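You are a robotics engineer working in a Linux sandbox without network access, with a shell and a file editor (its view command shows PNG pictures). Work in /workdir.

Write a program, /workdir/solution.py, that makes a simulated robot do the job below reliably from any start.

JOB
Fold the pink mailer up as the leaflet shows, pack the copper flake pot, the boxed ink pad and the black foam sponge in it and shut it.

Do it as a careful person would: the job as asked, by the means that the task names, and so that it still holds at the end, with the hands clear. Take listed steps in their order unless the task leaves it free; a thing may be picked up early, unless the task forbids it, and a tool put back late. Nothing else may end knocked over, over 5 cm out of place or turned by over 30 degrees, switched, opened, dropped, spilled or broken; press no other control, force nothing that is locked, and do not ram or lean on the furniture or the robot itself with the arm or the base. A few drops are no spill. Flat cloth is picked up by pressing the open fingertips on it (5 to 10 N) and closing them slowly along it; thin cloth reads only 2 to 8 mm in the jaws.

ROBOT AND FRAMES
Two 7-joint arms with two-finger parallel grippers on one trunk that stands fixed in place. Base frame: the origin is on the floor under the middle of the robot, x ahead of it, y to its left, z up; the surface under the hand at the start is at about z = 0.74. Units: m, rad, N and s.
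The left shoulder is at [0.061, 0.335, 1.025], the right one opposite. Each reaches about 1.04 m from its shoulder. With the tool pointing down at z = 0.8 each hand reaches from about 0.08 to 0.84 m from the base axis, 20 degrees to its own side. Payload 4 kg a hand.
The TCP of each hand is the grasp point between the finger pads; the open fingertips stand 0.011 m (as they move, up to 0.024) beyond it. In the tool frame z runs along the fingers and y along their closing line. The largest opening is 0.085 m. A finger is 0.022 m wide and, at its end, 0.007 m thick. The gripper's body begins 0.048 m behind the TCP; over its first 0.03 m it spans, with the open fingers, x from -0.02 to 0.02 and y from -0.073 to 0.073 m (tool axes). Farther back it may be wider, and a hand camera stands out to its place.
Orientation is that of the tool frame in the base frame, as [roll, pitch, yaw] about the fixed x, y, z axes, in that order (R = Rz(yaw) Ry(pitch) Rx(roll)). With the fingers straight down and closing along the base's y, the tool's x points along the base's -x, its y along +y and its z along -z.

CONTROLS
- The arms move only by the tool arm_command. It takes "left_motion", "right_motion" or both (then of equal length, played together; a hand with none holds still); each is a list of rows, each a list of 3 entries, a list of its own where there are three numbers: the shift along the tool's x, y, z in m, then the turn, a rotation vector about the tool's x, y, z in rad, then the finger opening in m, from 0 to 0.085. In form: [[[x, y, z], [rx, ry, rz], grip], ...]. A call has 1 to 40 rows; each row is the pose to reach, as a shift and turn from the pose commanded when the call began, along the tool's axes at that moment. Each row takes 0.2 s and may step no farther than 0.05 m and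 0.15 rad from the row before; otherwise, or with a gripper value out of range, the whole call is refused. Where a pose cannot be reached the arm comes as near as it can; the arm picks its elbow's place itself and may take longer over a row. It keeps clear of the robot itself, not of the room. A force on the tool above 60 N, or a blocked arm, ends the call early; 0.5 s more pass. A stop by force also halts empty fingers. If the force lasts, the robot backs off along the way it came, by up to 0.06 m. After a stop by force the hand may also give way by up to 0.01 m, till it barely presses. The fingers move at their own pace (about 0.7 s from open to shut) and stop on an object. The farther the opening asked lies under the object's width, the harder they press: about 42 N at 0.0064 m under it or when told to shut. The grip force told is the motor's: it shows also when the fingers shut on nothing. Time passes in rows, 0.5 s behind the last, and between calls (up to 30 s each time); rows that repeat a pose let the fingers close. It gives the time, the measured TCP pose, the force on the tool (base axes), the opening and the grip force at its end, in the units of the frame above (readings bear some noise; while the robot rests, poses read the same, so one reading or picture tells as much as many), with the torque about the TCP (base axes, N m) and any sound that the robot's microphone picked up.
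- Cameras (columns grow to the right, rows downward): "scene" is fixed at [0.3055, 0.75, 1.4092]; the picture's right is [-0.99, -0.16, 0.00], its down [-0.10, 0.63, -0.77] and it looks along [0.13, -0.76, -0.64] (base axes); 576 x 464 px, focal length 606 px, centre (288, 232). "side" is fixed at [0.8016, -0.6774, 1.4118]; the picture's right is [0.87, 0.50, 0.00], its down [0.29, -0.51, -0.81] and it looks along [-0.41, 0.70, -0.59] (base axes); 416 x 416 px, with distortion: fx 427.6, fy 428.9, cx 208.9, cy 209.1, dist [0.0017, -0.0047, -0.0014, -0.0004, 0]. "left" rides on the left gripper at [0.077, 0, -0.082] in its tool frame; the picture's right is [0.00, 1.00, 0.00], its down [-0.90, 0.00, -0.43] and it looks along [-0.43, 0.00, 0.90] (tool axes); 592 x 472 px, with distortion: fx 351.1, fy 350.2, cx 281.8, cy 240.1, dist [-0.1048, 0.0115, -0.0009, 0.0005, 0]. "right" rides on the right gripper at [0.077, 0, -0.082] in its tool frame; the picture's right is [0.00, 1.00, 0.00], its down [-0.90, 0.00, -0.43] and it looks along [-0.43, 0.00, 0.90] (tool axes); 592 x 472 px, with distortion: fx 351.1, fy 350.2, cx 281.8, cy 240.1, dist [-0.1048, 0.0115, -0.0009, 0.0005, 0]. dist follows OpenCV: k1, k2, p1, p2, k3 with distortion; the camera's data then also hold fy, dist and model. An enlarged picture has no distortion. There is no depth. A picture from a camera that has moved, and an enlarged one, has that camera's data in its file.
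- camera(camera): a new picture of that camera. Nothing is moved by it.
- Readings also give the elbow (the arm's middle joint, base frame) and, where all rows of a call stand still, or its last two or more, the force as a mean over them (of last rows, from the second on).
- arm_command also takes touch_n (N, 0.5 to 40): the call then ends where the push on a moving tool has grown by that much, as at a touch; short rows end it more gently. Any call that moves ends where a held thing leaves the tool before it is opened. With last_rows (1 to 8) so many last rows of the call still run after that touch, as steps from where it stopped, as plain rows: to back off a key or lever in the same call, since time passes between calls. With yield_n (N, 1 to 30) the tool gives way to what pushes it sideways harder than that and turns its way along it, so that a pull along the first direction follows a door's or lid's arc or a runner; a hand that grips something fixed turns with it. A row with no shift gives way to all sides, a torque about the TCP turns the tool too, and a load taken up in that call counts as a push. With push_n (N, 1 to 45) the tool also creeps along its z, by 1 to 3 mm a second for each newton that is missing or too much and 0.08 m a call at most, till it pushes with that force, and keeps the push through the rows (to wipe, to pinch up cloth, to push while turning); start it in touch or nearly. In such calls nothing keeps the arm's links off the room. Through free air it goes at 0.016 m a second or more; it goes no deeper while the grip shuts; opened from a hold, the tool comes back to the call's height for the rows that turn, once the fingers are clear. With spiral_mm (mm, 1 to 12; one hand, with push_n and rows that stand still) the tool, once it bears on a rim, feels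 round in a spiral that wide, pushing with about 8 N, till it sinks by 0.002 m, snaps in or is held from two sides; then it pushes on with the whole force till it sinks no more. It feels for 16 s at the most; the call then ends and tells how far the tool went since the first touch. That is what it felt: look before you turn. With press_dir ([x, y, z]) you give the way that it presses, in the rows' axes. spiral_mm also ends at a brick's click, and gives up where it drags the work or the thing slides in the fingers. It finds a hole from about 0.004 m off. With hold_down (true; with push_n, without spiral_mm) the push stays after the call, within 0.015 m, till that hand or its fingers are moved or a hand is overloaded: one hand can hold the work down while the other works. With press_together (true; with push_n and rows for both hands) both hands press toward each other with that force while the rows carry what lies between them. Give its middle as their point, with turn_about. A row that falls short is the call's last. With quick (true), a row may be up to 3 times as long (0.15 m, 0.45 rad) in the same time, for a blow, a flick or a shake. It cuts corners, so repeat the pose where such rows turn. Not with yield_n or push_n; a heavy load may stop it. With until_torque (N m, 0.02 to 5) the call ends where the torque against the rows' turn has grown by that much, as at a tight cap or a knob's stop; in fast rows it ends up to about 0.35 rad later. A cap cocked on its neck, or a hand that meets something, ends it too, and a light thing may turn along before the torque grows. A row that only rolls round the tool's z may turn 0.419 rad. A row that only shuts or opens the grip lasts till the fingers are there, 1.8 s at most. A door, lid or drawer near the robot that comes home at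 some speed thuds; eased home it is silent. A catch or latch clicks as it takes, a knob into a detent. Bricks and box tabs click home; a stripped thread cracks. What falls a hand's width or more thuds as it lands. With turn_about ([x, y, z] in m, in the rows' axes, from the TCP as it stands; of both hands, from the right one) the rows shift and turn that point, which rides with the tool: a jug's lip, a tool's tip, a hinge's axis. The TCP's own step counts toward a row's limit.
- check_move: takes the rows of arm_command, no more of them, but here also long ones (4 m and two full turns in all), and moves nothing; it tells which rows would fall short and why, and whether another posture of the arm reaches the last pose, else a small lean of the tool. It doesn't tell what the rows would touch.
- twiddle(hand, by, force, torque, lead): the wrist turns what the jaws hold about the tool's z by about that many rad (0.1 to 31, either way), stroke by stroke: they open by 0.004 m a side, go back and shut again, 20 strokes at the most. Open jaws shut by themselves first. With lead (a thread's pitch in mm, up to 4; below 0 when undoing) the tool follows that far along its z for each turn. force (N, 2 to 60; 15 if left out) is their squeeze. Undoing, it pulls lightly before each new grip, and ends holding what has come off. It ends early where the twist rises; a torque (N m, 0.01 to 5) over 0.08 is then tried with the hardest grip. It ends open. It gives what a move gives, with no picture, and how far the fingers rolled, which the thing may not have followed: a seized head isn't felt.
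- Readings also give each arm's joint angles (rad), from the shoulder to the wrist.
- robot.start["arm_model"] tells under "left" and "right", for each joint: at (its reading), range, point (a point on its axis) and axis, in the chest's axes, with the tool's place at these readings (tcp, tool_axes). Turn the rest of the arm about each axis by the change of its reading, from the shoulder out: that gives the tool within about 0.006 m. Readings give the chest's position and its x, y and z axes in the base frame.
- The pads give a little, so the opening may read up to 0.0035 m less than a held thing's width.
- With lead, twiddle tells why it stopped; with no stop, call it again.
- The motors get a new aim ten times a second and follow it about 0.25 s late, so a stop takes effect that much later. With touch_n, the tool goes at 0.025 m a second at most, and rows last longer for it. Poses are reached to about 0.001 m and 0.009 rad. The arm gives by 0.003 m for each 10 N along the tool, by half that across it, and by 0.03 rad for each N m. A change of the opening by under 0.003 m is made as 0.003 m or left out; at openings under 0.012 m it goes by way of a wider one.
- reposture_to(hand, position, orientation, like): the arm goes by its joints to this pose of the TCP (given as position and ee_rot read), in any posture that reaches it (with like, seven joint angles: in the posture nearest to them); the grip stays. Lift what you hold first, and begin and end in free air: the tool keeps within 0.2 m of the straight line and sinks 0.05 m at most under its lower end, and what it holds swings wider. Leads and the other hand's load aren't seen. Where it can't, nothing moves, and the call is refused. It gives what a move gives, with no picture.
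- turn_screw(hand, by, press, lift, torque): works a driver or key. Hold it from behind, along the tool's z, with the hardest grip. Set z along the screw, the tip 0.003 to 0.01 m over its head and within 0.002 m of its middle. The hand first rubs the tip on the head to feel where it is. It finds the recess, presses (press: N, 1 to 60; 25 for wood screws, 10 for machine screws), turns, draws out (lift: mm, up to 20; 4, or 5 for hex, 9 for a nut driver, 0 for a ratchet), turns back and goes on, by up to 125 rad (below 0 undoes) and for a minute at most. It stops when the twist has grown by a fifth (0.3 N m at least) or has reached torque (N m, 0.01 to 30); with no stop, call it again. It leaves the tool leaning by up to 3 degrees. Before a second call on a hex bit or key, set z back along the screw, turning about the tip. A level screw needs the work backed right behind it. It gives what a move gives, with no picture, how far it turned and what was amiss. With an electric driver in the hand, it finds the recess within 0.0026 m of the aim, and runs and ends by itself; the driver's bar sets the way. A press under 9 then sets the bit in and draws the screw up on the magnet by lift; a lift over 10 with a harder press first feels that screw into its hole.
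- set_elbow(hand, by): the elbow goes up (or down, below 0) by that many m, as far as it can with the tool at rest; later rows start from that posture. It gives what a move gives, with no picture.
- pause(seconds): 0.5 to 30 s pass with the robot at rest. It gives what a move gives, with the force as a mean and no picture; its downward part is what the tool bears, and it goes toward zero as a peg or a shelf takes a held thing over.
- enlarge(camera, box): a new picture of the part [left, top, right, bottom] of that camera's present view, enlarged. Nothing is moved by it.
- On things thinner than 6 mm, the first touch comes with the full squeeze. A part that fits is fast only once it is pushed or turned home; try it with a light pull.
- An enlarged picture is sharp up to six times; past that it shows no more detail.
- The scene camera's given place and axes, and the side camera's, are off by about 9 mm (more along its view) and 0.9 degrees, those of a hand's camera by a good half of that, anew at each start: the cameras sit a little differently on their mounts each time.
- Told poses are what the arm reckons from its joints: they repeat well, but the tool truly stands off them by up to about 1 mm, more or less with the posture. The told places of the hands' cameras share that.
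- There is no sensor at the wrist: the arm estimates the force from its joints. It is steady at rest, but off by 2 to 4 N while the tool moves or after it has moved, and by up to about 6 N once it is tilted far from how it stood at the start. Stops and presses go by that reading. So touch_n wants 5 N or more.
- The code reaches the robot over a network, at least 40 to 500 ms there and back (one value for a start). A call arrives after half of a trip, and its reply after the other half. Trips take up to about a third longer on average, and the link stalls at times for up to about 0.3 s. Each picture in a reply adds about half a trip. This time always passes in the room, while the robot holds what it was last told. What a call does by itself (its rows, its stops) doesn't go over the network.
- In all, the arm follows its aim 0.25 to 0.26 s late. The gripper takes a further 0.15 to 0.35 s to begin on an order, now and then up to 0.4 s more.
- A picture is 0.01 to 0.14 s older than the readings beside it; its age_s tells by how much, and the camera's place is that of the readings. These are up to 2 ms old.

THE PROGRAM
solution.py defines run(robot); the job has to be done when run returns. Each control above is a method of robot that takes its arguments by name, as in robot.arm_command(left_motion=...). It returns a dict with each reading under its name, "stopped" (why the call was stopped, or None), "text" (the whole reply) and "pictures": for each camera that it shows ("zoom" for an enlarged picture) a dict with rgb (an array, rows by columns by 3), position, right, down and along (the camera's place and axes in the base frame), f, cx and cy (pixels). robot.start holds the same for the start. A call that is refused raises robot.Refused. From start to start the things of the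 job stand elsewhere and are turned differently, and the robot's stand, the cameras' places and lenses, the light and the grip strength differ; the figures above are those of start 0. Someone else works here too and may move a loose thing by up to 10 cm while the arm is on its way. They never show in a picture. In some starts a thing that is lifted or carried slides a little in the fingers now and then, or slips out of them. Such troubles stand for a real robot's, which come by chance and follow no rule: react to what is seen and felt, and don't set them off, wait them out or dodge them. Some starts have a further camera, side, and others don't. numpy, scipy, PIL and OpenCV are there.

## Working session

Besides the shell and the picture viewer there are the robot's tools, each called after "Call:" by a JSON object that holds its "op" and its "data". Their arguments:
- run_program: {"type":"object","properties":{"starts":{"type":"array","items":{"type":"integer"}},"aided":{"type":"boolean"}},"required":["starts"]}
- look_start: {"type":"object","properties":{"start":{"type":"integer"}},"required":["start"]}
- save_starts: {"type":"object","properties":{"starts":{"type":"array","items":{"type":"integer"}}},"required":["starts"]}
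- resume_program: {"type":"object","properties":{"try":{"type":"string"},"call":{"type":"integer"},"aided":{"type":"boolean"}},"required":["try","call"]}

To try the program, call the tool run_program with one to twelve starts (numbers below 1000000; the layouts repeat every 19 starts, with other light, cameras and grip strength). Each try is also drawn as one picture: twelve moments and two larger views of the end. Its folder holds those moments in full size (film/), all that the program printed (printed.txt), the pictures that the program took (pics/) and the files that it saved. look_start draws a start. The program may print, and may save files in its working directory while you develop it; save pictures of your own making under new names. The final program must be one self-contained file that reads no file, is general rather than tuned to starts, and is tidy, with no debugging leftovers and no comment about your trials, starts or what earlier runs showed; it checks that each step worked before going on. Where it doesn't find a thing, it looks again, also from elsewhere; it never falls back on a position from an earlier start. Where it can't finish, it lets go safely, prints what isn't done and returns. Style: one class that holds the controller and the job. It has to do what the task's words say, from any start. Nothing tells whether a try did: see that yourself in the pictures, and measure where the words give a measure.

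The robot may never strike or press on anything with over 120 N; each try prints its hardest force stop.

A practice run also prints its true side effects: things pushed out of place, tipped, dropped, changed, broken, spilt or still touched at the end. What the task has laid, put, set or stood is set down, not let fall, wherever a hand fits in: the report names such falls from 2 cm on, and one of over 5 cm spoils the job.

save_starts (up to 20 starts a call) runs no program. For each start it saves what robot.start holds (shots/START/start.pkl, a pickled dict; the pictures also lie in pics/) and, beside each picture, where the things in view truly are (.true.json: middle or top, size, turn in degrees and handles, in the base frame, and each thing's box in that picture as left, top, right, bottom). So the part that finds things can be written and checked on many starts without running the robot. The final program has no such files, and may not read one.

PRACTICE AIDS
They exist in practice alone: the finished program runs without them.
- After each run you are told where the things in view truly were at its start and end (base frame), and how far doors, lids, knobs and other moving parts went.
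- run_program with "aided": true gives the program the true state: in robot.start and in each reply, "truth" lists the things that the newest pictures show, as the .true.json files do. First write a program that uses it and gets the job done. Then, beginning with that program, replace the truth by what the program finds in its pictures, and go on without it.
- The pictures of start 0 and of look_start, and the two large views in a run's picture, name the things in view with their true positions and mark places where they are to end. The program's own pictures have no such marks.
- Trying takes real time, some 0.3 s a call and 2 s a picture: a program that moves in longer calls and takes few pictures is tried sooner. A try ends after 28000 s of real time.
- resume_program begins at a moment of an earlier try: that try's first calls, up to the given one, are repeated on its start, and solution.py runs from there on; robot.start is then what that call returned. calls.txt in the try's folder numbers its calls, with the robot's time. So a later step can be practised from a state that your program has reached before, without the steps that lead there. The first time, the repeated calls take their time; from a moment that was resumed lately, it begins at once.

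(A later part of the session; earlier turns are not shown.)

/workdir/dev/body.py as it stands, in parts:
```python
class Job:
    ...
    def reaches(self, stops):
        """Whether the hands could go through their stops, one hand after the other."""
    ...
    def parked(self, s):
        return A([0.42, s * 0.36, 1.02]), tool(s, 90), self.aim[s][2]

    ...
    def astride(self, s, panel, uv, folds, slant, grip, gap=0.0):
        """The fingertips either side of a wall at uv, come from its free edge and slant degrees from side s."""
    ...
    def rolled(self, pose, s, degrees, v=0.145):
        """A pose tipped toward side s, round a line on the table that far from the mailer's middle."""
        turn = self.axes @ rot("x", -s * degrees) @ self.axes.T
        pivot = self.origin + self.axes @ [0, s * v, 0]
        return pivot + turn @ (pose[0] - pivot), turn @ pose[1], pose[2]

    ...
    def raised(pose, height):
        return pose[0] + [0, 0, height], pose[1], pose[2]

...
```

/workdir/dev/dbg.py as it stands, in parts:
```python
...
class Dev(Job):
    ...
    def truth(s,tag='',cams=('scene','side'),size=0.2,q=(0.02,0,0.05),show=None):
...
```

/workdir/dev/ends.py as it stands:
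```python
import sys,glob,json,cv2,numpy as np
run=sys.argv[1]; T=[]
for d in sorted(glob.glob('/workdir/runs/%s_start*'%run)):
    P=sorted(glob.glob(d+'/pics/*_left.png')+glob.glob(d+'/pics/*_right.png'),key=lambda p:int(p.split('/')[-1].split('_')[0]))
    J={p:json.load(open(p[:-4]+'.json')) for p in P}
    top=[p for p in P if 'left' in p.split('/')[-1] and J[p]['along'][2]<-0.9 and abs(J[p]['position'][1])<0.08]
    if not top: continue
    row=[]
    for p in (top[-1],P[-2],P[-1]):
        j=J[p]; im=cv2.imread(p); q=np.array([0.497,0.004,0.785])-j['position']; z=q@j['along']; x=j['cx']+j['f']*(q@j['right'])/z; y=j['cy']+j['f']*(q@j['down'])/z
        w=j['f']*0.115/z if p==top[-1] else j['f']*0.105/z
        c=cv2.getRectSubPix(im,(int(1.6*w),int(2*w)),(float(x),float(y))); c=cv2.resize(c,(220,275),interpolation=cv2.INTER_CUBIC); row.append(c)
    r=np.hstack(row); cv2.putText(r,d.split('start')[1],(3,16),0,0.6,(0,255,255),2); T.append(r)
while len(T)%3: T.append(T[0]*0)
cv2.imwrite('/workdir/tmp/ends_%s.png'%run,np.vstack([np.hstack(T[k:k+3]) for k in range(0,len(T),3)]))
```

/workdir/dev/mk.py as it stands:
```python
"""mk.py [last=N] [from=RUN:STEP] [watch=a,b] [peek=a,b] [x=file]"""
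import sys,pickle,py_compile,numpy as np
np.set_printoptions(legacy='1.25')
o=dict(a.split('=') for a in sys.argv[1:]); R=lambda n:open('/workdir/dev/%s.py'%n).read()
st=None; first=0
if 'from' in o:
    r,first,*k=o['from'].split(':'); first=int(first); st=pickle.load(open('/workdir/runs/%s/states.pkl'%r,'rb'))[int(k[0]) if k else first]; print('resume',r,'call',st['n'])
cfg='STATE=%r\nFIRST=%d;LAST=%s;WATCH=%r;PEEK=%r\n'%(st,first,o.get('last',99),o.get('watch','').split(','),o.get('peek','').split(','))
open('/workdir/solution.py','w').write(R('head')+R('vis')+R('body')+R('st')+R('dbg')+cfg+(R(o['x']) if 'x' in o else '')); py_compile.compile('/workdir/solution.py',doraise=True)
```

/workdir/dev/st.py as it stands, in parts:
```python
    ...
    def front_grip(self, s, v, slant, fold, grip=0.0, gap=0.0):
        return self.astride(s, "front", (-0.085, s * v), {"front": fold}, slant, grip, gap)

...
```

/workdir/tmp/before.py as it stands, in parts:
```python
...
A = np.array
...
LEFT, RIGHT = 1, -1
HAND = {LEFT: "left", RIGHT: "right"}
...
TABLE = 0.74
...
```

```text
truly, at the start (base frame, m): pink mailer middle [0.49, 0.059, 0.741], turned -66.0 degrees; copper flake pot middle [0.413, 0.369, 0.756], turned 44.0 degrees; pink mailer inside top [0.494, 0.061, 0.743], turned -66.0 degrees; boxed ink pad middle [0.415, -0.223, 0.751], turned 173.0 degrees; black foam sponge middle [0.549, -0.234, 0.749]; pink mailer left inner wall middle [0.411, 0.236, 0.741], turned to 0.0 degrees (shut 90.0, open 0.0); pink mailer left wall top middle [0.425, 0.205, 0.741], turned to 0.0 degrees (shut 90.0, open 0.0); pink mailer left back ear middle [0.522, 0.199, 0.741], turned to 0.0 degrees (shut 90.0, open 0.0); pink mailer left outer wall middle [0.439, 0.173, 0.741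], turned to -0.0 degrees (shut 90.0, open 0.0); pink mailer right front ear middle [0.458, -0.081, 0.741], turned to -0.0 degrees (shut 90.0, open 0.0); pink mailer left lid wing middle [0.607, 0.226, 0.741], turned to 0.0 degrees (shut 90.0, open 0.0); pink mailer right wall top middle [0.556, -0.087, 0.741], turned to 0.0 degrees (shut 90.0, open 0.0); pink mailer right inner wall middle [0.57, -0.118, 0.741], turned to 0.0 degrees (shut 90.0, open 0.0); pink mailer right outer wall middle [0.541, -0.055, 0.741], turned to -0.0 degrees (shut 90.0, open 0.0); pink mailer left front ear middle [0.364, 0.128, 0.741], turned to -0.0 degrees (shut 90.0, open 0.0); pink mailer front wall middle [0.41, 0.023, 0.741], turned to 0.0 degrees (shut 90.0, open 0.0)
truly, at the end (base frame, m): pink mailer middle [0.495, 0.003, 0.741], turned -90.0 degrees; copper flake pot middle [0.519, 0.025, 0.759], turned -90.0 degrees; pink mailer inside top [0.499, 0.003, 0.743], turned -90.0 degrees; boxed ink pad middle [0.466, 0.014, 0.754], turned -89.0 degrees; black foam sponge middle [0.519, -0.029, 0.752]; pink mailer left wall top middle [0.495, 0.093, 0.804], turned to 91.0 degrees (shut 90.0, open 0.0); pink mailer right wall top middle [0.496, -0.088, 0.804], turned to 93.2 degrees (shut 90.0, open 0.0); pink mailer left front ear middle [0.463, 0.092, 0.772], turned to 89.5 degrees (shut 90.0, open 0.0); pink mailer left outer wall middle [0.495, 0.096, 0.773], turned to 89.6 degrees (shut 90.0, open 0.0); pink mailer right front ear middle [0.464, -0.088, 0.772], turned to 89.5 degrees (shut 90.0, open 0.0); pink mailer right outer wall middle [0.496, -0.091, 0.773], turned to 89.6 degrees (shut 90.0, open 0.0); pink mailer left lid wing middle [0.495, 0.083, 0.781], turned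 to 94.6 degrees (shut 90.0, open 0.0); pink mailer left inner wall middle [0.495, 0.089, 0.773], turned to 88.3 degrees (shut 90.0, open 0.0); pink mailer right inner wall middle [0.496, -0.084, 0.773], turned to 86.2 degrees (shut 90.0, open 0.0); pink mailer right lid wing middle [0.496, -0.077, 0.781], turned to 95.3 degrees (shut 90.0, open 0.0); pink mailer left back ear middle [0.526, 0.093, 0.771], turned to 89.5 degrees (shut 90.0, open 0.0)
truly, parts that move: pink mailer left inner wall turns from 90 (shut) to 0 (open) degrees: 0 at the start, 0 to 109.7 on the way, 88.3 at the end; pink mailer left wall top turns from 90 (shut) to 0 (open) degrees: 0 at the start, 0 to 98.5 on the way, 91 at the end; pink mailer left back ear turns from 90 (shut) to 0 (open) degrees: 0 at the start, -1.4 to 172 on the way, 89.5 at the end; pink mailer left outer wall turns from 90 (shut) to 0 (open) degrees: -0 at the start, -0 to 90.4 on the way, 89.6 at the end; pink mailer right front ear turns from 90 (shut) to 0 (open) degrees: -0 at the start, -35.2 to 172 on the way, 89.5 at the end; pink mailer left lid wing turns from 90 (shut) to 0 (open) degrees: 0 at the start, -2.4 to 172 on the way, 94.6 at the end; pink mailer right wall top turns from 90 (shut) to 0 (open) degrees: 0 at the start, 0 to 94.4 on the way, 93.2 at the end; pink mailer right inner wall turns from 90 (shut) to 0 (open) degrees: 0 at the start, 0 to 123.3 on the way, 86.2 at the end
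The mailer is folded, packed and shut.

start 475006: the program ran to its end; ended at 876 s after 433 calls; force stops 0; side effects: none; picture: runs/097_start475006/film.png
truly, at the start (base frame, m): pink mailer middle [0.542, -0.061, 0.741], turned -48.0 degrees; copper flake pot middle [0.501, 0.26, 0.756], turned 159.0 degrees; pink mailer inside top [0.545, -0.058, 0.743], turned -48.0 degrees; boxed ink pad middle [0.451, -0.386, 0.751], turned 104.0 degrees; black foam sponge middle [0.587, -0.396, 0.749]; pink mailer right front ear middle [0.556, -0.204, 0.741], turned to -0.0 degrees (shut 90.0, open 0.0); pink mailer left wall top middle [0.434, 0.058, 0.741], turned to 0.0 degrees (shut 90.0, open 0.0); pink mailer left inner wall middle [0.411, 0.083, 0.741], turned to 0.0 degrees (shut 90.0, open 0.0); pink mailer left outer wall middle [0.458, 0.032, 0.741], turned to -0.0 degrees (shut 90.0, open 0.0); pink mailer left back ear middle [0.528, 0.083, 0.741], turned to 0.0 degrees (shut 90.0, open 0.0); pink mailer right inner wall middle [0.673, -0.204, 0.741], turned to 0.0 degrees (shut 90.0, open 0.0); pink mailer right wall top middle [0.65, -0.179, 0.741], turned to 0.0 degrees (shut 90.0, open 0.0); pink mailer left front ear middle [0.4, -0.034, 0.741], turned to -0.0 degrees (shut 90.0, open 0.0); pink mailer right outer wall middle [0.626, -0.153, 0.741], turned to -0.0 degrees (shut 90.0, open 0.0); pink mailer front wall middle [0.477, -0.12, 0.741], turned to 0.0 degrees (shut 90.0, open 0.0); pink mailer left lid wing middle [0.6, 0.135, 0.741], turned to 0.0 degrees (shut 90.0, open 0.0)
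truly, at the end (base frame, m): pink mailer middle [0.496, 0.004, 0.741], turned -90.0 degrees; copper flake pot middle [0.52, 0.027, 0.759], turned 89.0 degrees; pink mailer inside top [0.5, 0.004, 0.743], turned -90.0 degrees; black foam sponge middle [0.518, -0.029, 0.752]; pink mailer left wall top middle [0.496, 0.094, 0.804], turned to 93.6 degrees (shut 90.0, open 0.0); pink mailer right wall top middle [0.496, -0.086, 0.804], turned to 93.7 degrees (shut 90.0, open 0.0); pink mailer left front ear middle [0.464, 0.094, 0.772], turned to 89.5 degrees (shut 90.0, open 0.0); pink mailer left outer wall middle [0.496, 0.097, 0.773], turned to 89.6 degrees (shut 90.0, open 0.0); pink mailer right front ear middle [0.464, -0.086, 0.772], turned to 89.5 degrees (shut 90.0, open 0.0); pink mailer right outer wall middle [0.496, -0.09, 0.773], turned to 89.6 degrees (shut 90.0, open 0.0); pink mailer left inner wall middle [0.496, 0.09, 0.773], turned to 85.7 degrees (shut 90.0, open 0.0); pink mailer left lid wing middle [0.496, 0.084, 0.78], turned to 95.7 degrees (shut 90.0, open 0.0); pink mailer right inner wall middle [0.496, -0.082, 0.773], turned to 85.7 degrees (shut 90.0, open 0.0); pink mailer right lid wing middle [0.496, -0.076, 0.78], turned to 95.0 degrees (shut 90.0, open 0.0); pink mailer left back ear middle [0.526, 0.094, 0.771], turned to 89.5 degrees (shut 90.0, open 0.0); pink mailer right back ear middle [0.527, -0.086, 0.771], turned to 89.5 degrees (shut 90.0, open 0.0)
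truly, parts that move: pink mailer right front ear turns from 90 (shut) to 0 (open) degrees: -0 at the start, -35.4 to 172 on the way, 89.5 at the end; pink mailer left wall top turns from 90 (shut) to 0 (open) degrees: 0 at the start, 0 to 99.1 on the way, 93.6 at the end; pink mailer left inner wall turns from 90 (shut) to 0 (open) degrees: 0 at the start, 0 to 107.4 on the way, 85.7 at the end; pink mailer left outer wall turns from 90 (shut) to 0 (open) degrees: -0 at the start, -0.1 to 90.4 on the way, 89.6 at the end; pink mailer left back ear turns from 90 (shut) to 0 (open) degrees: 0 at the start, -1.3 to 172 on the way, 89.5 at the end; pink mailer right inner wall turns from 90 (shut) to 0 (open) degrees: 0 at the start, 0 to 123.1 on the way, 85.7 at the end; pink mailer right wall top turns from 90 (shut) to 0 (open) degrees: 0 at the start, 0 to 94.9 on the way, 93.7 at the end; pink mailer left front ear turns from 90 (shut) to 0 (open) degrees: -0 at the start, -35.4 to 172 on the way, 89.5 at the end
While trying to clear room round the blank: the fingers missed the boxed ink pad
The mailer is folded, packed and shut.

start 475007: the program ran to its end; ended at 874 s after 416 calls; force stops 0; side effects: none; picture: runs/097_start475007/film.png
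truly, at the start (base frame, m): pink mailer middle [0.531, -0.001, 0.741], turned 111.0 degrees; copper flake pot middle [0.393, 0.274, 0.756], turned -165.0 degrees; pink mailer inside top [0.528, -0.002, 0.743], turned 111.0 degrees; boxed ink pad middle [0.404, -0.306, 0.751], turned -76.0 degrees; black foam sponge middle [0.489, -0.265, 0.749]; pink mailer right outer wall middle [0.487, 0.116, 0.741], turned to -0.0 degrees (shut 90.0, open 0.0); pink mailer right front ear middle [0.572, 0.137, 0.741], turned to -0.0 degrees (shut 90.0, open 0.0); pink mailer right wall top middle [0.475, 0.149, 0.741], turned to 0.0 degrees (shut 90.0, open 0.0); pink mailer right inner wall middle [0.463, 0.181, 0.741], turned to 0.0 degrees (shut 90.0, open 0.0); pink mailer right back ear middle [0.41, 0.076, 0.741], turned to 0.0 degrees (shut 90.0, open 0.0); pink mailer front wall middle [0.613, 0.03, 0.741], turned to 0.0 degrees (shut 90.0, open 0.0); pink mailer back wall middle [0.449, -0.032, 0.741], turned to -0.0 degrees (shut 90.0, open 0.0); pink mailer right lid wing middle [0.331, 0.036, 0.741], turned to 0.0 degrees (shut 90.0, open 0.0); pink mailer left lid wing middle [0.405, -0.161, 0.741], turned to 0.0 degrees (shut 90.0, open 0.0); pink mailer left front ear middle [0.653, -0.078, 0.741], turned to -0.0 degrees (shut 90.0, open 0.0); pink mailer left back ear middle [0.491, -0.139, 0.741], turned to 0.0 degrees (shut 90.0, open 0.0)
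truly, at the end (base frame, m): pink mailer middle [0.497, 0.004, 0.741], turned -90.0 degrees; copper flake pot middle [0.52, 0.027, 0.759], turned 90.0 degrees; pink mailer inside top [0.501, 0.004, 0.743], turned -90.0 degrees; boxed ink pad middle [0.469, 0.015, 0.754], turned 1.0 degrees; black foam sponge middle [0.519, -0.028, 0.752]; pink mailer left wall top middle [0.496, 0.094, 0.804], turned to 90.6 degrees (shut 90.0, open 0.0); pink mailer right wall top middle [0.497, -0.086, 0.804], turned to 93.5 degrees (shut 90.0, open 0.0); pink mailer left front ear middle [0.464, 0.094, 0.772], turned to 89.5 degrees (shut 90.0, open 0.0); pink mailer left outer wall middle [0.496, 0.098, 0.773], turned to 89.6 degrees (shut 90.0, open 0.0); pink mailer right front ear middle [0.465, -0.086, 0.772], turned to 89.5 degrees (shut 90.0, open 0.0); pink mailer left inner wall middle [0.496, 0.091, 0.773], turned to 88.7 degrees (shut 90.0, open 0.0); pink mailer right outer wall middle [0.497, -0.089, 0.773], turned to 89.6 degrees (shut 90.0, open 0.0); pink mailer left lid wing middle [0.497, 0.084, 0.78], turned to 95.8 degrees (shut 90.0, open 0.0); pink mailer right inner wall middle [0.497, -0.082, 0.773], turned to 85.9 degrees (shut 90.0, open 0.0); pink mailer left back ear middle [0.527, 0.094, 0.771], turned to 89.5 degrees (shut 90.0, open 0.0); pink mailer right lid wing middle [0.498, -0.076, 0.78], turned to 95.5 degrees (shut 90.0, open 0.0)
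truly, parts that move: pink mailer right outer wall turns from 90 (shut) to 0 (open) degrees: -0 at the start, -0 to 94.3 on the way, 89.6 at the end; pink mailer right front ear turns from 90 (shut) to 0 (open) degrees: -0 at the start, -34.4 to 172 on the way, 89.5 at the end; pink mailer right wall top turns from 90 (shut) to 0 (open) degrees: 0 at the start, 0 to 94.8 on the way, 93.5 at the end; pink mailer right inner wall turns from 90 (shut) to 0 (open) degrees: 0 at the start, 0 to 123.3 on the way, 85.9 at the end; pink mailer right back ear turns from 90 (shut) to 0 (open) degrees: 0 at the start, -0.7 to 172 on the way, 89.5 at the end; pink mailer front wall turns from 90 (shut) to 0 (open) degrees: 0 at the start, 0 to 150.2 on the way, 89.2 at the end; pink mailer back wall turns from 90 (shut) to 0 (open) degrees: -0 at the start, -0.6 to 136 on the way, 91.2 at the end; pink mailer right lid wing turns from 90 (shut) to 0 (open) degrees: 0 at the start, -1.5 to 172 on the way, 95.5 at the end
The mailer is folded, packed and shut.

start 475008: the program ran to its end; ended at 942 s after 402 calls; force stops 0; side effects: none; picture: runs/097_start475008/film.png
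truly, at the start (base frame, m): pink mailer middle [0.376, 0.015, 0.741], turned -89.0 degrees; copper flake pot middle [0.301, 0.36, 0.756], turned 168.0 degrees; pink mailer inside top [0.38, 0.015, 0.743], turned -89.0 degrees; boxed ink pad middle [0.312, -0.302, 0.751], turned -135.0 degrees; black foam sponge middle [0.442, -0.253, 0.749]; pink mailer left back ear middle [0.46, 0.132, 0.741], turned to 0.0 degrees (shut 90.0, open 0.0); pink mailer left lid wing middle [0.548, 0.125, 0.741], turned to 0.0 degrees (shut 90.0, open 0.0); pink mailer left inner wall middle [0.372, 0.209, 0.741], turned to 0.0 degrees (shut 90.0, open 0.0); pink mailer left wall top middle [0.372, 0.175, 0.741], turned to 0.0 degrees (shut 90.0, open 0.0); pink mailer left outer wall middle [0.373, 0.14, 0.741], turned to -0.0 degrees (shut 90.0, open 0.0); pink mailer right inner wall middle [0.381, -0.179, 0.741], turned to 0.0 degrees (shut 90.0, open 0.0); pink mailer right back ear middle [0.466, -0.098, 0.741], turned to 0.0 degrees (shut 90.0, open 0.0); pink mailer right wall top middle [0.38, -0.145, 0.741], turned to 0.0 degrees (shut 90.0, open 0.0); pink mailer right lid wing middle [0.554, -0.086, 0.741], turned to 0.0 degrees (shut 90.0, open 0.0); pink mailer back wall middle [0.464, 0.017, 0.741], turned to -0.0 degrees (shut 90.0, open 0.0); pink mailer lid middle [0.551, 0.019, 0.741], turned to -0.0 degrees (shut 90.0, open 0.0)
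truly, at the end (base frame, m): pink mailer middle [0.497, 0.006, 0.741], turned -90.0 degrees; copper flake pot middle [0.522, 0.03, 0.759], turned 1.0 degrees; pink mailer inside top [0.501, 0.006, 0.743], turned -90.0 degrees; boxed ink pad middle [0.471, 0.018, 0.754], turned -90.0 degrees; black foam sponge middle [0.521, -0.024, 0.752]; pink mailer left wall top middle [0.498, 0.097, 0.804], turned to 92.2 degrees (shut 90.0, open 0.0); pink mailer right wall top middle [0.496, -0.084, 0.804], turned to 92.9 degrees (shut 90.0, open 0.0); pink mailer left front ear middle [0.466, 0.097, 0.772], turned to 89.5 degrees (shut 90.0, open 0.0); pink mailer left outer wall middle [0.498, 0.1, 0.773], turned to 89.6 degrees (shut 90.0, open 0.0); pink mailer left inner wall middle [0.498, 0.093, 0.773], turned to 87.1 degrees (shut 90.0, open 0.0); pink mailer left lid wing middle [0.498, 0.085, 0.78], turned to 97.4 degrees (shut 90.0, open 0.0); pink mailer right front ear middle [0.465, -0.083, 0.772], turned to 89.5 degrees (shut 90.0, open 0.0); pink mailer right outer wall middle [0.496, -0.087, 0.773], turned to 89.6 degrees (shut 90.0, open 0.0); pink mailer left back ear middle [0.529, 0.096, 0.771], turned to 89.5 degrees (shut 90.0, open 0.0); pink mailer right inner wall middle [0.496, -0.08, 0.773], turned to 86.4 degrees (shut 90.0, open 0.0); pink mailer right lid wing middle [0.497, -0.073, 0.78], turned to 96.3 degrees (shut 90.0, open 0.0)
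truly, parts that move: pink mailer left back ear turns from 90 (shut) to 0 (open) degrees: 0 at the start, -1.3 to 172 on the way, 89.5 at the end; pink mailer left lid wing turns from 90 (shut) to 0 (open) degrees: 0 at the start, -0.7 to 172 on the way, 97.4 at the end; pink mailer left inner wall turns from 90 (shut) to 0 (open) degrees: 0 at the start, 0 to 107.9 on the way, 87.1 at the end; pink mailer left wall top turns from 90 (shut) to 0 (open) degrees: 0 at the start, 0 to 98.2 on the way, 92.2 at the end; pink mailer left outer wall turns from 90 (shut) to 0 (open) degrees: -0 at the start, -0 to 90.4 on the way, 89.6 at the end; pink mailer right inner wall turns from 90 (shut) to 0 (open) degrees: 0 at the start, 0 to 112.1 on the way, 86.4 at the end; pink mailer right back ear turns from 90 (shut) to 0 (open) degrees: 0 at the start, -0.7 to 172 on the way, 89.5 at the end; pink mailer right wall top turns from 90 (shut) to 0 (open) degrees: 0 at the start, 0 to 94.2 on the way, 92.9 at the end
The mailer is folded, packed and shut.

start 475009: the program ran to its end; ended at 948 s after 403 calls; force stops 0; side effects: none; picture: runs/097_start475009/film.png
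truly, at the start (base frame, m): pink mailer middle [0.569, -0.043, 0.741], turned -40.0 degrees; copper flake pot middle [0.433, 0.236, 0.756], turned -45.0 degrees; pink mailer inside top [0.571, -0.04, 0.743], turned -40.0 degrees; boxed ink pad middle [0.468, -0.38, 0.751], turned 83.0 degrees; black foam sponge middle [0.584, -0.318, 0.749]; pink mailer left back ear middle [0.537, 0.098, 0.741], turned to 0.0 degrees (shut 90.0, open 0.0); pink mailer left lid wing middle [0.601, 0.159, 0.741], turned to 0.0 degrees (shut 90.0, open 0.0); pink mailer left wall top middle [0.447, 0.061, 0.741], turned to 0.0 degrees (shut 90.0, open 0.0); pink mailer left outer wall middle [0.473, 0.038, 0.741], turned to -0.0 degrees (shut 90.0, open 0.0); pink mailer left inner wall middle [0.421, 0.083, 0.741], turned to 0.0 degrees (shut 90.0, open 0.0); pink mailer back wall middle [0.626, 0.025, 0.741], turned to -0.0 degrees (shut 90.0, open 0.0); pink mailer lid middle [0.681, 0.09, 0.741], turned to -0.0 degrees (shut 90.0, open 0.0); pink mailer left front ear middle [0.425, -0.034, 0.741], turned to -0.0 degrees (shut 90.0, open 0.0); pink mailer tuck flap middle [0.735, 0.153, 0.741], turned to -0.0 degrees (shut 90.0, open 0.0); pink mailer front wall middle [0.512, -0.11, 0.741], turned to 0.0 degrees (shut 90.0, open 0.0); pink mailer right front ear middle [0.6, -0.183, 0.741], turned to -0.0 degrees (shut 90.0, open 0.0)
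truly, at the end (base frame, m): pink mailer middle [0.498, 0.006, 0.741], turned -89.0 degrees; copper flake pot middle [0.521, 0.029, 0.759], turned -85.0 degrees; pink mailer inside top [0.502, 0.006, 0.743], turned -89.0 degrees; boxed ink pad middle [0.471, 0.017, 0.754], turned -179.0 degrees; black foam sponge middle [0.52, -0.026, 0.752]; pink mailer left wall top middle [0.497, 0.096, 0.804], turned to 92.5 degrees (shut 90.0, open 0.0); pink mailer right wall top middle [0.499, -0.084, 0.804], turned to 91.9 degrees (shut 90.0, open 0.0); pink mailer left front ear middle [0.465, 0.095, 0.772], turned to 89.5 degrees (shut 90.0, open 0.0); pink mailer left outer wall middle [0.497, 0.099, 0.773], turned to 89.6 degrees (shut 90.0, open 0.0); pink mailer left inner wall middle [0.497, 0.092, 0.773], turned to 86.8 degrees (shut 90.0, open 0.0); pink mailer left lid wing middle [0.497, 0.086, 0.78], turned to 95.1 degrees (shut 90.0, open 0.0); pink mailer right front ear middle [0.467, -0.085, 0.772], turned to 89.5 degrees (shut 90.0, open 0.0); pink mailer right outer wall middle [0.499, -0.088, 0.773], turned to 89.6 degrees (shut 90.0, open 0.0); pink mailer left back ear middle [0.528, 0.096, 0.771], turned to 89.5 degrees (shut 90.0, open 0.0); pink mailer right inner wall middle [0.499, -0.081, 0.773], turned to 87.4 degrees (shut 90.0, open 0.0); pink mailer right lid wing middle [0.499, -0.074, 0.78], turned to 95.3 degrees (shut 90.0, open 0.0)
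truly, parts that move: pink mailer left back ear turns from 90 (shut) to 0 (open) degrees: 0 at the start, -1.3 to 172 on the way, 89.5 at the end; pink mailer left lid wing turns from 90 (shut) to 0 (open) degrees: 0 at the start, -0.1 to 172 on the way, 95.1 at the end; pink mailer left wall top turns from 90 (shut) to 0 (open) degrees: 0 at the start, 0 to 99 on the way, 92.5 at the end; pink mailer left outer wall turns from 90 (shut) to 0 (open) degrees: -0 at the start, -0 to 90.4 on the way, 89.6 at the end; pink mailer left inner wall turns from 90 (shut) to 0 (open) degrees: 0 at the start, 0 to 108.6 on the way, 86.8 at the end; pink mailer back wall turns from 90 (shut) to 0 (open) degrees: -0 at the start, -0.1 to 136.5 on the way, 91.1 at the end; pink mailer lid turns from 90 (shut) to 0 (open) degrees: -0 at the start, -0.4 to 90.1 on the way, 90.1 at the end; pink mailer left front ear turns from 90 (shut) to 0 (open) degrees: -0 at the start, -37.2 to 172 on the way, 89.5 at the end
The mailer is folded, packed and shut.

start 475010: the program ran to its end; ended at 885 s after 440 calls; force stops 0; side effects: none; picture: runs/097_start475010/film.png
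truly, at the start (base frame, m): pink mailer middle [0.35, -0.038, 0.741], turned -82.0 degrees; copper flake pot middle [0.37, 0.271, 0.756], turned -156.0 degrees; pink mailer inside top [0.354, -0.037, 0.743], turned -82.0 degrees; boxed ink pad middle [0.333, -0.406, 0.751], turned -105.0 degrees; black foam sponge middle [0.418, -0.358, 0.749]; pink mailer right inner wall middle [0.377, -0.23, 0.741], turned to 0.0 degrees (shut 90.0, open 0.0); pink mailer left outer wall middle [0.332, 0.086, 0.741], turned to -0.0 degrees (shut 90.0, open 0.0); pink mailer left back ear middle [0.419, 0.088, 0.741], turned to 0.0 degrees (shut 90.0, open 0.0); pink mailer right wall top middle [0.372, -0.196, 0.741], turned to 0.0 degrees (shut 90.0, open 0.0); pink mailer back wall middle [0.437, -0.026, 0.741], turned to -0.0 degrees (shut 90.0, open 0.0); pink mailer left wall top middle [0.327, 0.12, 0.741], turned to 0.0 degrees (shut 90.0, open 0.0); pink mailer right back ear middle [0.452, -0.14, 0.741], turned to 0.0 degrees (shut 90.0, open 0.0); pink mailer left inner wall middle [0.322, 0.154, 0.741], turned to 0.0 degrees (shut 90.0, open 0.0); pink mailer left front ear middle [0.248, 0.064, 0.741], turned to -0.0 degrees (shut 90.0, open 0.0); pink mailer right outer wall middle [0.367, -0.162, 0.741], turned to -0.0 degrees (shut 90.0, open 0.0); pink mailer front wall middle [0.263, -0.05, 0.741], turned to 0.0 degrees (shut 90.0, open 0.0)
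truly, at the end (base frame, m): pink mailer middle [0.503, 0.008, 0.741], turned -90.0 degrees; copper flake pot middle [0.527, 0.032, 0.759], turned 88.0 degrees; pink mailer inside top [0.507, 0.008, 0.743], turned -90.0 degrees; black foam sponge middle [0.526, -0.022, 0.752]; pink mailer left wall top middle [0.503, 0.099, 0.805], turned to 88.3 degrees (shut 90.0, open 0.0); pink mailer right wall top middle [0.503, -0.082, 0.804], turned to 91.5 degrees (shut 90.0, open 0.0); pink mailer left front ear middle [0.471, 0.098, 0.772], turned to 89.5 degrees (shut 90.0, open 0.0); pink mailer left outer wall middle [0.503, 0.102, 0.773], turned to 89.6 degrees (shut 90.0, open 0.0); pink mailer left inner wall middle [0.503, 0.095, 0.774], turned to 91.1 degrees (shut 90.0, open 0.0); pink mailer left lid wing middle [0.504, 0.088, 0.781], turned to 94.9 degrees (shut 90.0, open 0.0); pink mailer right front ear middle [0.472, -0.082, 0.772], turned to 89.5 degrees (shut 90.0, open 0.0); pink mailer right outer wall middle [0.503, -0.085, 0.773], turned to 89.6 degrees (shut 90.0, open 0.0); pink mailer left back ear middle [0.534, 0.099, 0.771], turned to 89.5 degrees (shut 90.0, open 0.0); pink mailer right inner wall middle [0.503, -0.078, 0.773], turned to 87.9 degrees (shut 90.0, open 0.0); pink mailer right lid wing middle [0.504, -0.071, 0.781], turned to 95.3 degrees (shut 90.0, open 0.0); pink mailer right back ear middle [0.535, -0.082, 0.771], turned to 89.5 degrees (shut 90.0, open 0.0)
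truly, parts that move: pink mailer right inner wall turns from 90 (shut) to 0 (open) degrees: 0 at the start, 0 to 122.3 on the way, 87.9 at the end; pink mailer left outer wall turns from 90 (shut) to 0 (open) degrees: -0 at the start, -0.1 to 90.4 on the way, 89.6 at the end; pink mailer left back ear turns from 90 (shut) to 0 (open) degrees: 0 at the start, -1.4 to 172 on the way, 89.5 at the end; pink mailer right wall top turns from 90 (shut) to 0 (open) degrees: 0 at the start, 0 to 92.8 on the way, 91.5 at the end; pink mailer back wall turns from 90 (shut) to 0 (open) degrees: -0 at the start, -0.1 to 136.4 on the way, 90.6 at the end; pink mailer left wall top turns from 90 (shut) to 0 (open) degrees: 0 at the start, 0 to 98.1 on the way, 88.3 at the end; pink mailer right back ear turns from 90 (shut) to 0 (open) degrees: 0 at the start, -0.4 to 172 on the way, 89.5 at the end; pink mailer left inner wall turns from 90 (shut) to 0 (open) degrees: 0 at the start, 0 to 107.2 on the way, 91.1 at the end
While trying to pack the boxed ink pad: stopped in row 13 (right hand): the held thing left the tool; the commanded pose is now the measured one
The mailer is folded, packed and shut.

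start 475011: the program ran to its end; ended at 491 s after 262 calls; force stops 1, the hardest at 60 N; side effects: none; picture: runs/097_start475011/film.png
truly, at the start (base frame, m): pink mailer middle [0.533, 0.044, 0.741], turned -103.0 degrees; copper flake pot middle [0.458, 0.336, 0.756], turned -133.0 degrees; pink mailer inside top [0.537, 0.043, 0.743], turned -103.0 degrees; boxed ink pad middle [0.465, -0.272, 0.751], turned -67.0 degrees; black foam sponge middle [0.561, -0.247, 0.749]; pink mailer right inner wall middle [0.489, -0.146, 0.741], turned to 0.0 degrees (shut 90.0, open 0.0); pink mailer right wall top middle [0.497, -0.112, 0.741], turned to 0.0 degrees (shut 90.0, open 0.0); pink mailer right outer wall middle [0.505, -0.078, 0.741], turned to -0.0 degrees (shut 90.0, open 0.0); pink mailer right back ear middle [0.592, -0.088, 0.741], turned to 0.0 degrees (shut 90.0, open 0.0); pink mailer right front ear middle [0.423, -0.049, 0.741], turned to -0.0 degrees (shut 90.0, open 0.0); pink mailer left front ear middle [0.474, 0.175, 0.741], turned to -0.0 degrees (shut 90.0, open 0.0); pink mailer right lid wing middle [0.68, -0.098, 0.741], turned to 0.0 degrees (shut 90.0, open 0.0); pink mailer front wall middle [0.448, 0.063, 0.741], turned to 0.0 degrees (shut 90.0, open 0.0); pink mailer left outer wall middle [0.561, 0.165, 0.741], turned to -0.0 degrees (shut 90.0, open 0.0); pink mailer left wall top middle [0.569, 0.199, 0.741], turned to 0.0 degrees (shut 90.0, open 0.0); pink mailer left inner wall middle [0.577, 0.233, 0.741], turned to 0.0 degrees (shut 90.0, open 0.0)
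truly, at the end (base frame, m): pink mailer middle [0.493, 0.029, 0.742], turned -89.0 degrees; copper flake pot middle [0.46, 0.44, 0.756], turned -133.0 degrees; pink mailer inside top [0.497, 0.029, 0.743], turned -89.0 degrees; boxed ink pad middle [0.46, -0.442, 0.751], turned -67.0 degrees; black foam sponge middle [0.621, -0.42, 0.749]; pink mailer left inner wall middle [0.491, 0.223, 0.744], turned to 1.1 degrees (shut 90.0, open 0.0); pink mailer left front ear middle [0.42, 0.14, 0.77], turned to -26.2 degrees (shut 90.0, open 0.0); pink mailer left wall top middle [0.491, 0.189, 0.742], turned to 1.1 degrees (shut 90.0, open 0.0); pink mailer right inner wall middle [0.496, -0.165, 0.743], turned to 0.6 degrees (shut 90.0, open 0.0); pink mailer left outer wall middle [0.492, 0.154, 0.742], turned to 0.5 degrees (shut 90.0, open 0.0); pink mailer right wall top middle [0.496, -0.131, 0.742], turned to 0.5 degrees (shut 90.0, open 0.0); pink mailer right front ear middle [0.423, -0.085, 0.77], turned to -26.2 degrees (shut 90.0, open 0.0); pink mailer left back ear middle [0.578, 0.145, 0.742], turned to 1.2 degrees (shut 90.0, open 0.0); pink mailer right outer wall middle [0.495, -0.096, 0.742], turned to 0.5 degrees (shut 90.0, open 0.0); pink mailer front wall middle [0.433, 0.028, 0.772], turned to 82.2 degrees (shut 90.0, open 0.0); pink mailer right back ear middle [0.582, -0.085, 0.742], turned to 0.3 degrees (shut 90.0, open 0.0)
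truly, parts that move: pink mailer right inner wall turns from 90 (shut) to 0 (open) degrees: 0 at the start, 0 to 0.6 on the way, 0.6 at the end; pink mailer right wall top turns from 90 (shut) to 0 (open) degrees: 0 at the start, 0 to 0.5 on the way, 0.5 at the end; pink mailer right outer wall turns from 90 (shut) to 0 (open) degrees: -0 at the start, -0 to 0.8 on the way, 0.5 at the end; pink mailer right back ear turns from 90 (shut) to 0 (open) degrees: 0 at the start, 0 to 0.3 on the way, 0.3 at the end; pink mailer right front ear turns from 90 (shut) to 0 (open) degrees: -0 at the start, -34.5 to -0 on the way, -26.2 at the end; pink mailer left front ear turns from 90 (shut) to 0 (open) degrees: -0 at the start, -34.5 to -0 on the way, -26.2 at the end; pink mailer right lid wing turns from 90 (shut) to 0 (open) degrees: 0 at the start, 0 to 0.3 on the way, 0.1 at the end; pink mailer front wall turns from 90 (shut) to 0 (open) degrees: 0 at the start, 0 to 150.2 on the way, 82.2 at the end
While trying to crease the front wall: stopped in row 14 (left hand): the force on the tool passed its limit at 60 N (the readings are from after the stop); the commanded pose is now the measured one
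While trying to raise the back wall: out of reach, approached as far as the arm can: row 1 (row 1: joint 6 at its end (1 is at the shoulder); short by 0.012 m and 0.052 rad)
While trying to raise the back wall: out of reach, approached as far as the arm can: row 1 (row 1: joint 6 at its end (1 is at the shoulder); short by 0.021 m and 0.017 rad)
While trying to raise the back wall: out of reach, approached as far as the arm can: row 1 (row 1: joint 6 at its end (1 is at the shoulder); short by 0.028 m and 0.017 rad)
While trying to raise the back wall: out of reach, approached as far as the arm can: row 2 (row 2: joint 6 at its end (1 is at the shoulder); short by 0.029 m and 0.017 rad)
Stopped: could not raise the back wall. Not done: raise the back wall; fold the left front ear; fold the right front ear; fold the left back ear; fold the right back ear; roll the right side wall; roll the left side wall; pack the copper flake pot; pack the black foam sponge; pack the boxed ink pad; fold the tuck flap and the right wing; fold the left wing; shut the lid
```

```bash
cd /workdir; diff solution.py dev/final_097.py && echo same; python3 dev/ends.py 097; sed -n 105,262p runs/097_start475011/calls.txt | awk '{printf "%s:%s:%s ",$1,$2,substr($4,1,3)}'; echo; ls runs/097_start475011/pics | grep png | tail -22 | tr '\n' ' '
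```

```text
same
105:184.8:arm 106:190.8:arm 107:190.9:cam 108:191.2:cam 109:193.8:arm 110:195.6:rep 111:196.6:rep 112:196.7:che 113:200.4:arm 114:202.4:arm 115:205.0:arm 116:207.3:arm 117:208.3:arm 118:212.9:arm 119:213.1:cam 120:213.4:cam 121:215.9:arm 122:216.8:rep 123:217.7:rep 124:217.8:che 125:222.4:arm 126:223.7:arm 127:224.7:arm 128:225.5:arm 129:226.4:arm 130:230.5:arm 131:233.9:arm 132:235.3:arm 133:236.7:arm 134:239.6:arm 135:241.6:arm 136:243.2:arm 137:244.1:arm 138:245.6:arm 139:249.0:arm 140:256.4:rep 141:258.2:rep 142:260.6:arm 143:260.8:cam 144:261.0:cam 145:264.8:arm 146:265.7:rep 147:266.5:rep 148:266.7:che 149:271.3:arm 150:272.5:arm 151:273.6:arm 152:274.4:arm 153:275.2:arm 154:279.3:arm 155:282.7:arm 156:286.3:arm 157:287.9:arm 158:289.8:arm 159:296.2:arm 160:296.3:cam 161:296.5:cam 162:299.6:arm 163:300.6:rep 164:302.5:rep 165:305.8:arm 166:308.0:arm 167:313.3:arm 168:314.2:arm 169:315.0:arm 170:315.8:arm 171:316.6:arm 172:317.5:arm 173:318.5:arm 174:319.3:arm 175:320.2:arm 176:322.3:arm 177:323.5:arm 178:325.4:arm 179:326.2:arm 180:328.9:arm 181:330.0:arm 182:334.6:arm 183:336.3:rep 184:341.2:rep 185:343.6:arm 186:343.7:cam 187:343.9:cam 188:346.8:arm 189:347.7:rep 190:348.5:rep 191:352.5:arm 192:354.8:arm 193:360.1:arm 194:361.1:arm 195:362.3:arm 196:363.1:arm 197:363.9:arm 198:364.8:arm 199:365.6:arm 200:366.4:arm 201:367.2:arm 202:369.2:arm 203:370.6:arm 204:372.5:arm 205:373.3:arm 206:376.7:arm 207:377.7:arm 208:382.5:arm 209:384.9:rep 210:389.9:rep 211:392.4:arm 212:392.5:cam 213:392.7:cam 214:395.6:arm 215:396.4:rep 216:397.2:rep 217:400.5:arm 218:402.9:arm 219:408.4:arm 220:409.2:arm 221:410.3:arm 222:411.1:arm 223:412.0:arm 224:413.0:arm 225:413.8:arm 226:414.6:arm 227:415.5:arm 228:416.6:arm 229:418.5:arm 230:419.7:arm 231:421.5:arm 232:422.3:arm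 233:425.7:arm 234:431.1:arm 235:433.6:rep 236:438.7:rep 237:441.1:arm 238:441.3:cam 239:441.5:cam 240:444.3:arm 241:445.2:rep 242:446.0:rep 243:449.2:arm 244:451.5:arm 245:456.8:arm 246:459.4:arm 247:461.2:arm 248:462.5:arm 249:464.5:arm 250:465.3:arm 251:468.7:arm 252:474.1:arm 253:476.6:rep 254:481.7:rep 255:484.3:arm 256:484.4:cam 257:484.6:cam 258:487.5:arm 259:488.6:arm 260:489.6:arm 261:490.4:rep 262:491.3:rep 
082_right.png 086_right.png 098_right.png 100_left.png 101_right.png 121_left.png 132_left.png 133_right.png 145_left.png 147_right.png 173_left.png 174_right.png 192_left.png 193_right.png 221_left.png 222_right.png 249_left.png 250_right.png 278_left.png 279_right.png 297_left.png 298_right.png 
```

View /workdir/tmp/ends_097.png

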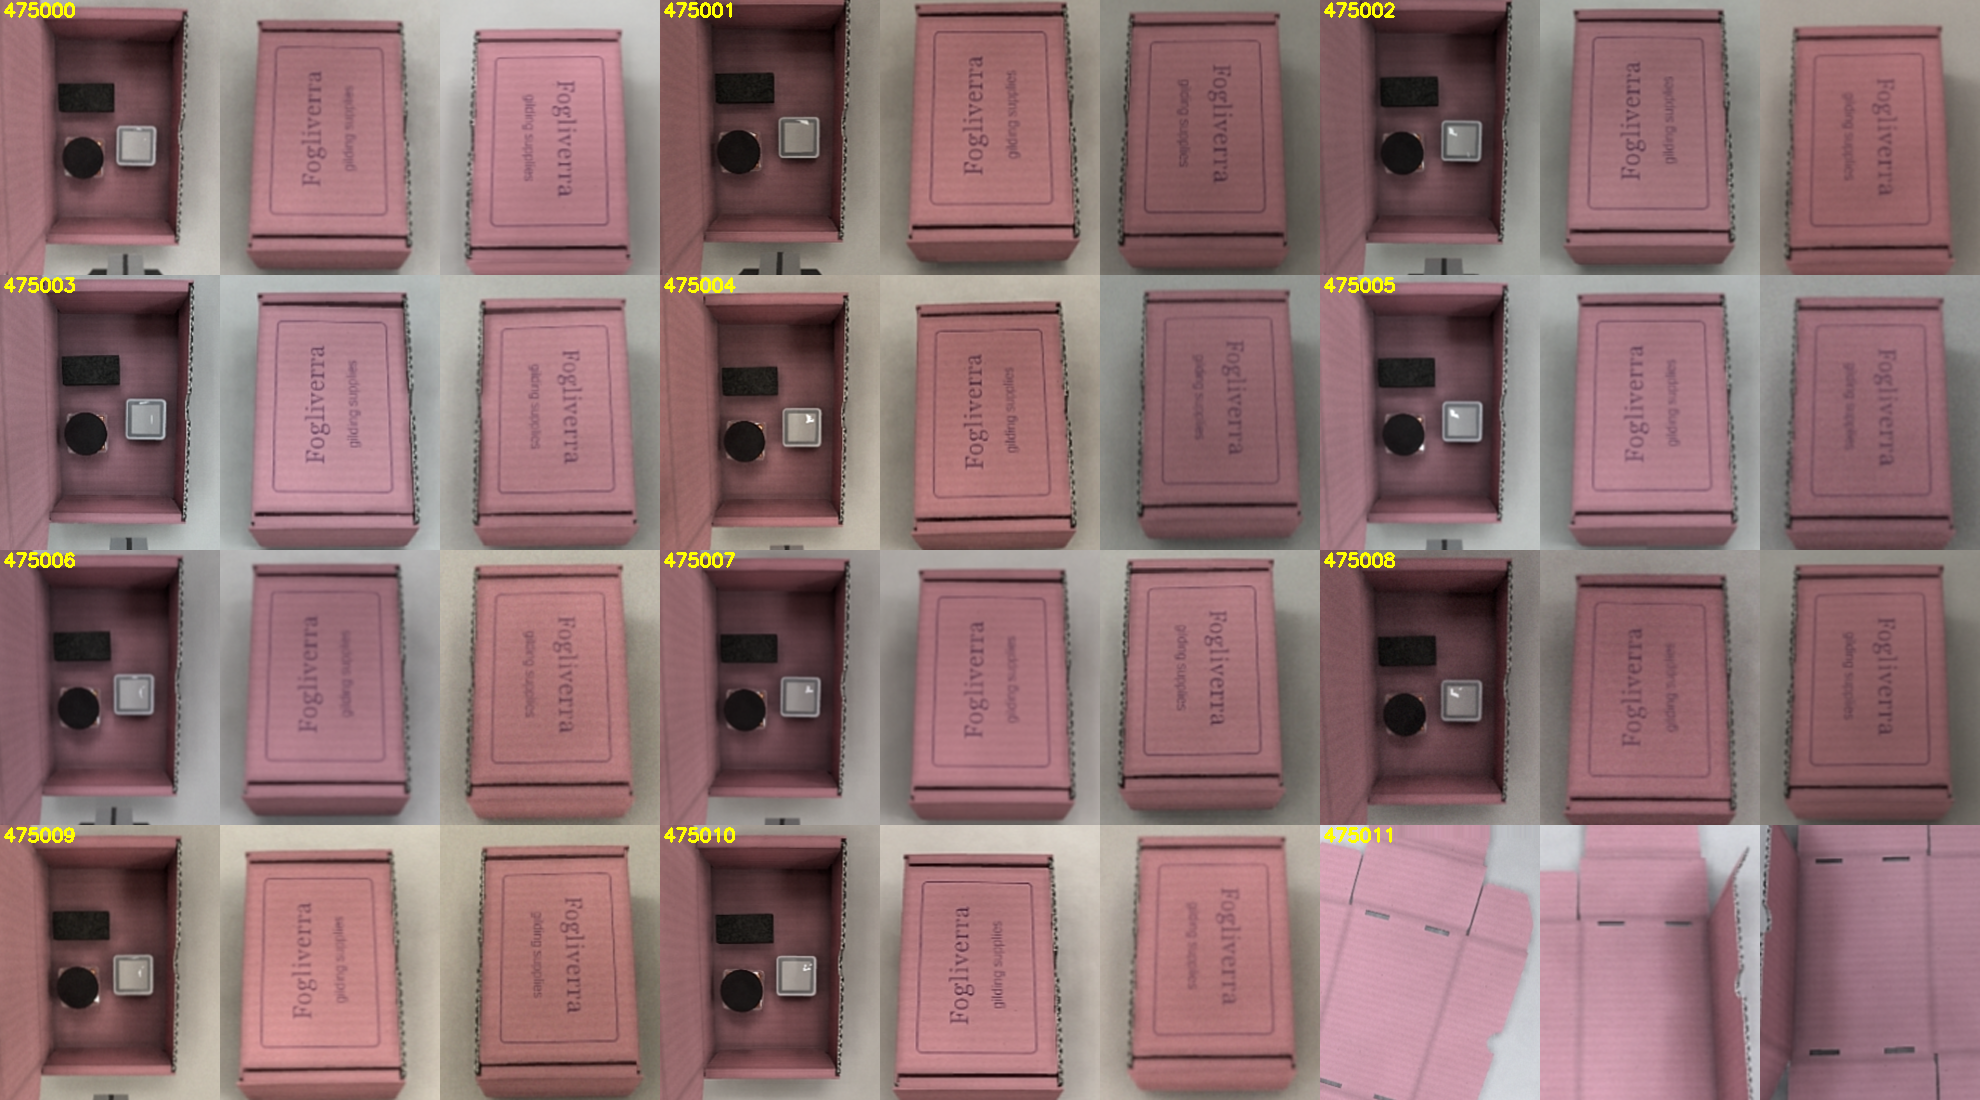

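View /workdir/runs/097_start475011/film.png

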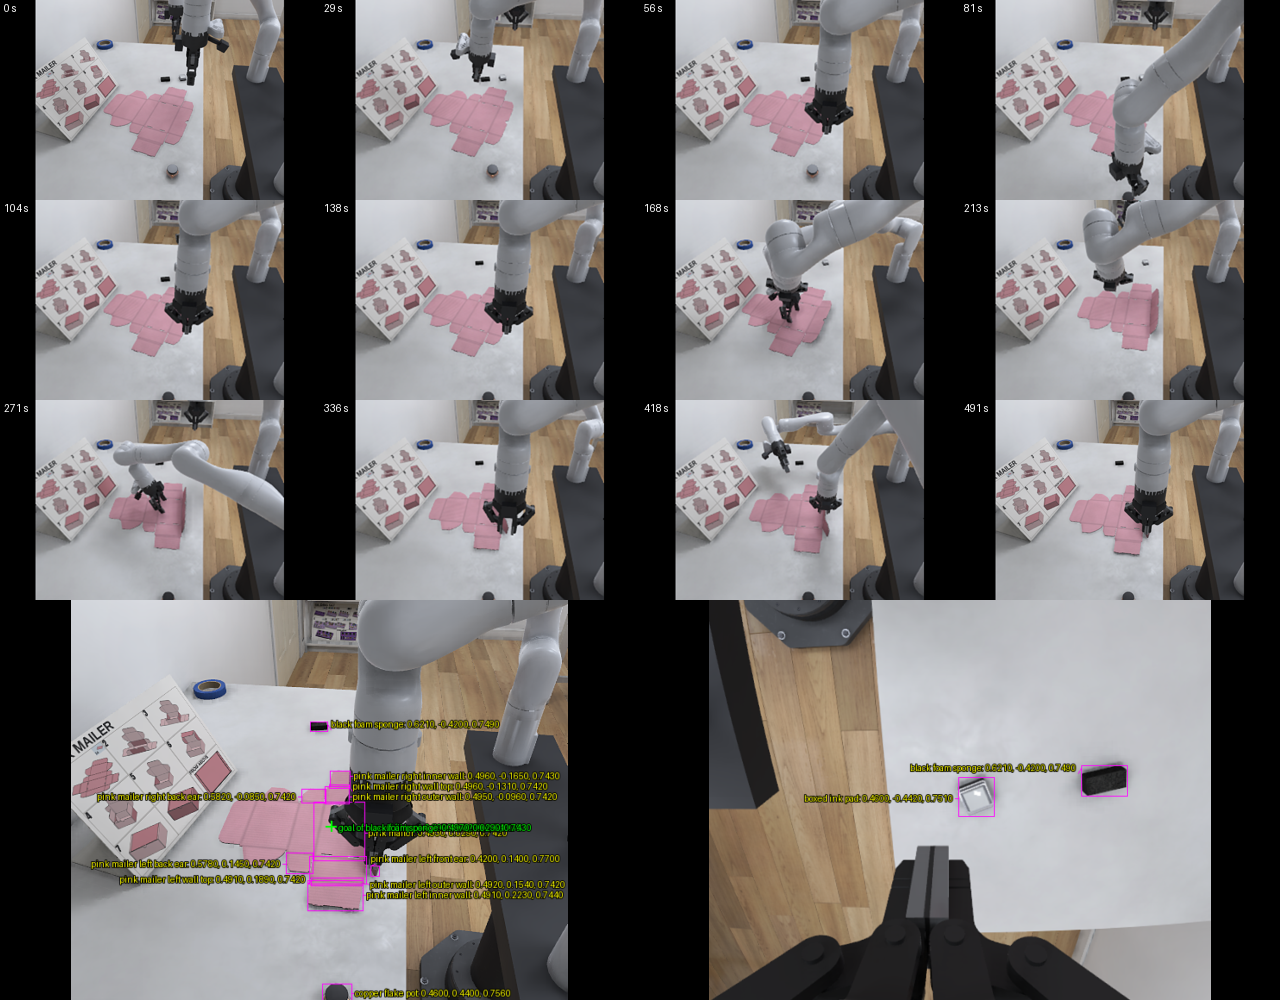

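```bash
cd /workdir && cat > dev/x20.py <<'E'
def run(robot):
    b=Dev(robot,0); b.origin=A([0.46,0.0,TABLE]); b.heading=0.0; s=RIGHT
    b.truth('now')
    b.aim={k:b.parked(k) for k in HAND}
    def pose(fold, grip=0.0, gap=0.0, roll=0.0):
        return b.rolled(b.astride(s, "back", (0.1, s * 0.082), {"back": fold}, 62, grip, gap), -s, roll)
    for y,h in ((0,0),(0,4),(0,-4),(0.03,0)):
        o=[]
        for x in (0.38,0.40,0.42,0.44,0.46,0.47,0.48,0.49,0.51):
            b.origin=A([x,y,TABLE]); b.heading=h
            level=b.front_grip(-s,0.04,0,88); ready=pose(0,0.05,0.08,17)
            ok=b.reaches({-s:[b.raised(level,0.1),level,b.rolled(level,-s,17)], s:[b.raised(ready,0.1),ready,pose(0,0.05,0,17),pose(15,roll=17)]})
            o.append('%.2f%s'%(x,'+' if ok else '-'))
        print(y,h,*o)
E
python3 dev/mk.py x=x20; grep -h -B1 "^5 raise the back" runs/*/log.txt | grep locate | sed 's/.*at\[\([^]]*\)\] \([-0-9]*\).*/\1 \2/' | sort -n | awk '{printf "%s; ", $0}' | cut -c1-2500
```

```text
401 -2 -0; 402 -3 -0; 404 -0 -0; 404 2 0; 411 2 0; 450 2 0; 450 3 -0; 457 -3 0; 458 -1 1; 461 -1 -0; 461 -1 -0; 461 -2 0; 461 -3 0; 461 0 -0; 462 -2 -0; 462 -3 0; 463 -1 -0; 463 -2 -0; 463 0 -0; 463 0 -0; 463 1 0; 463 1 0; 464 -0 -0; 464 -0 0; 464 -1 -0; 464 -1 -1; 464 -3 -1; 464 -4 0; 464 2 0; 464 2 1; 465 -0 -0; 465 -1 -0; 465 -1 -1; 465 -1 0; 465 -2 0; 465 1 0; 465 2 0; 465 2 1; 466 0 1; 478 -4 0; 
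```

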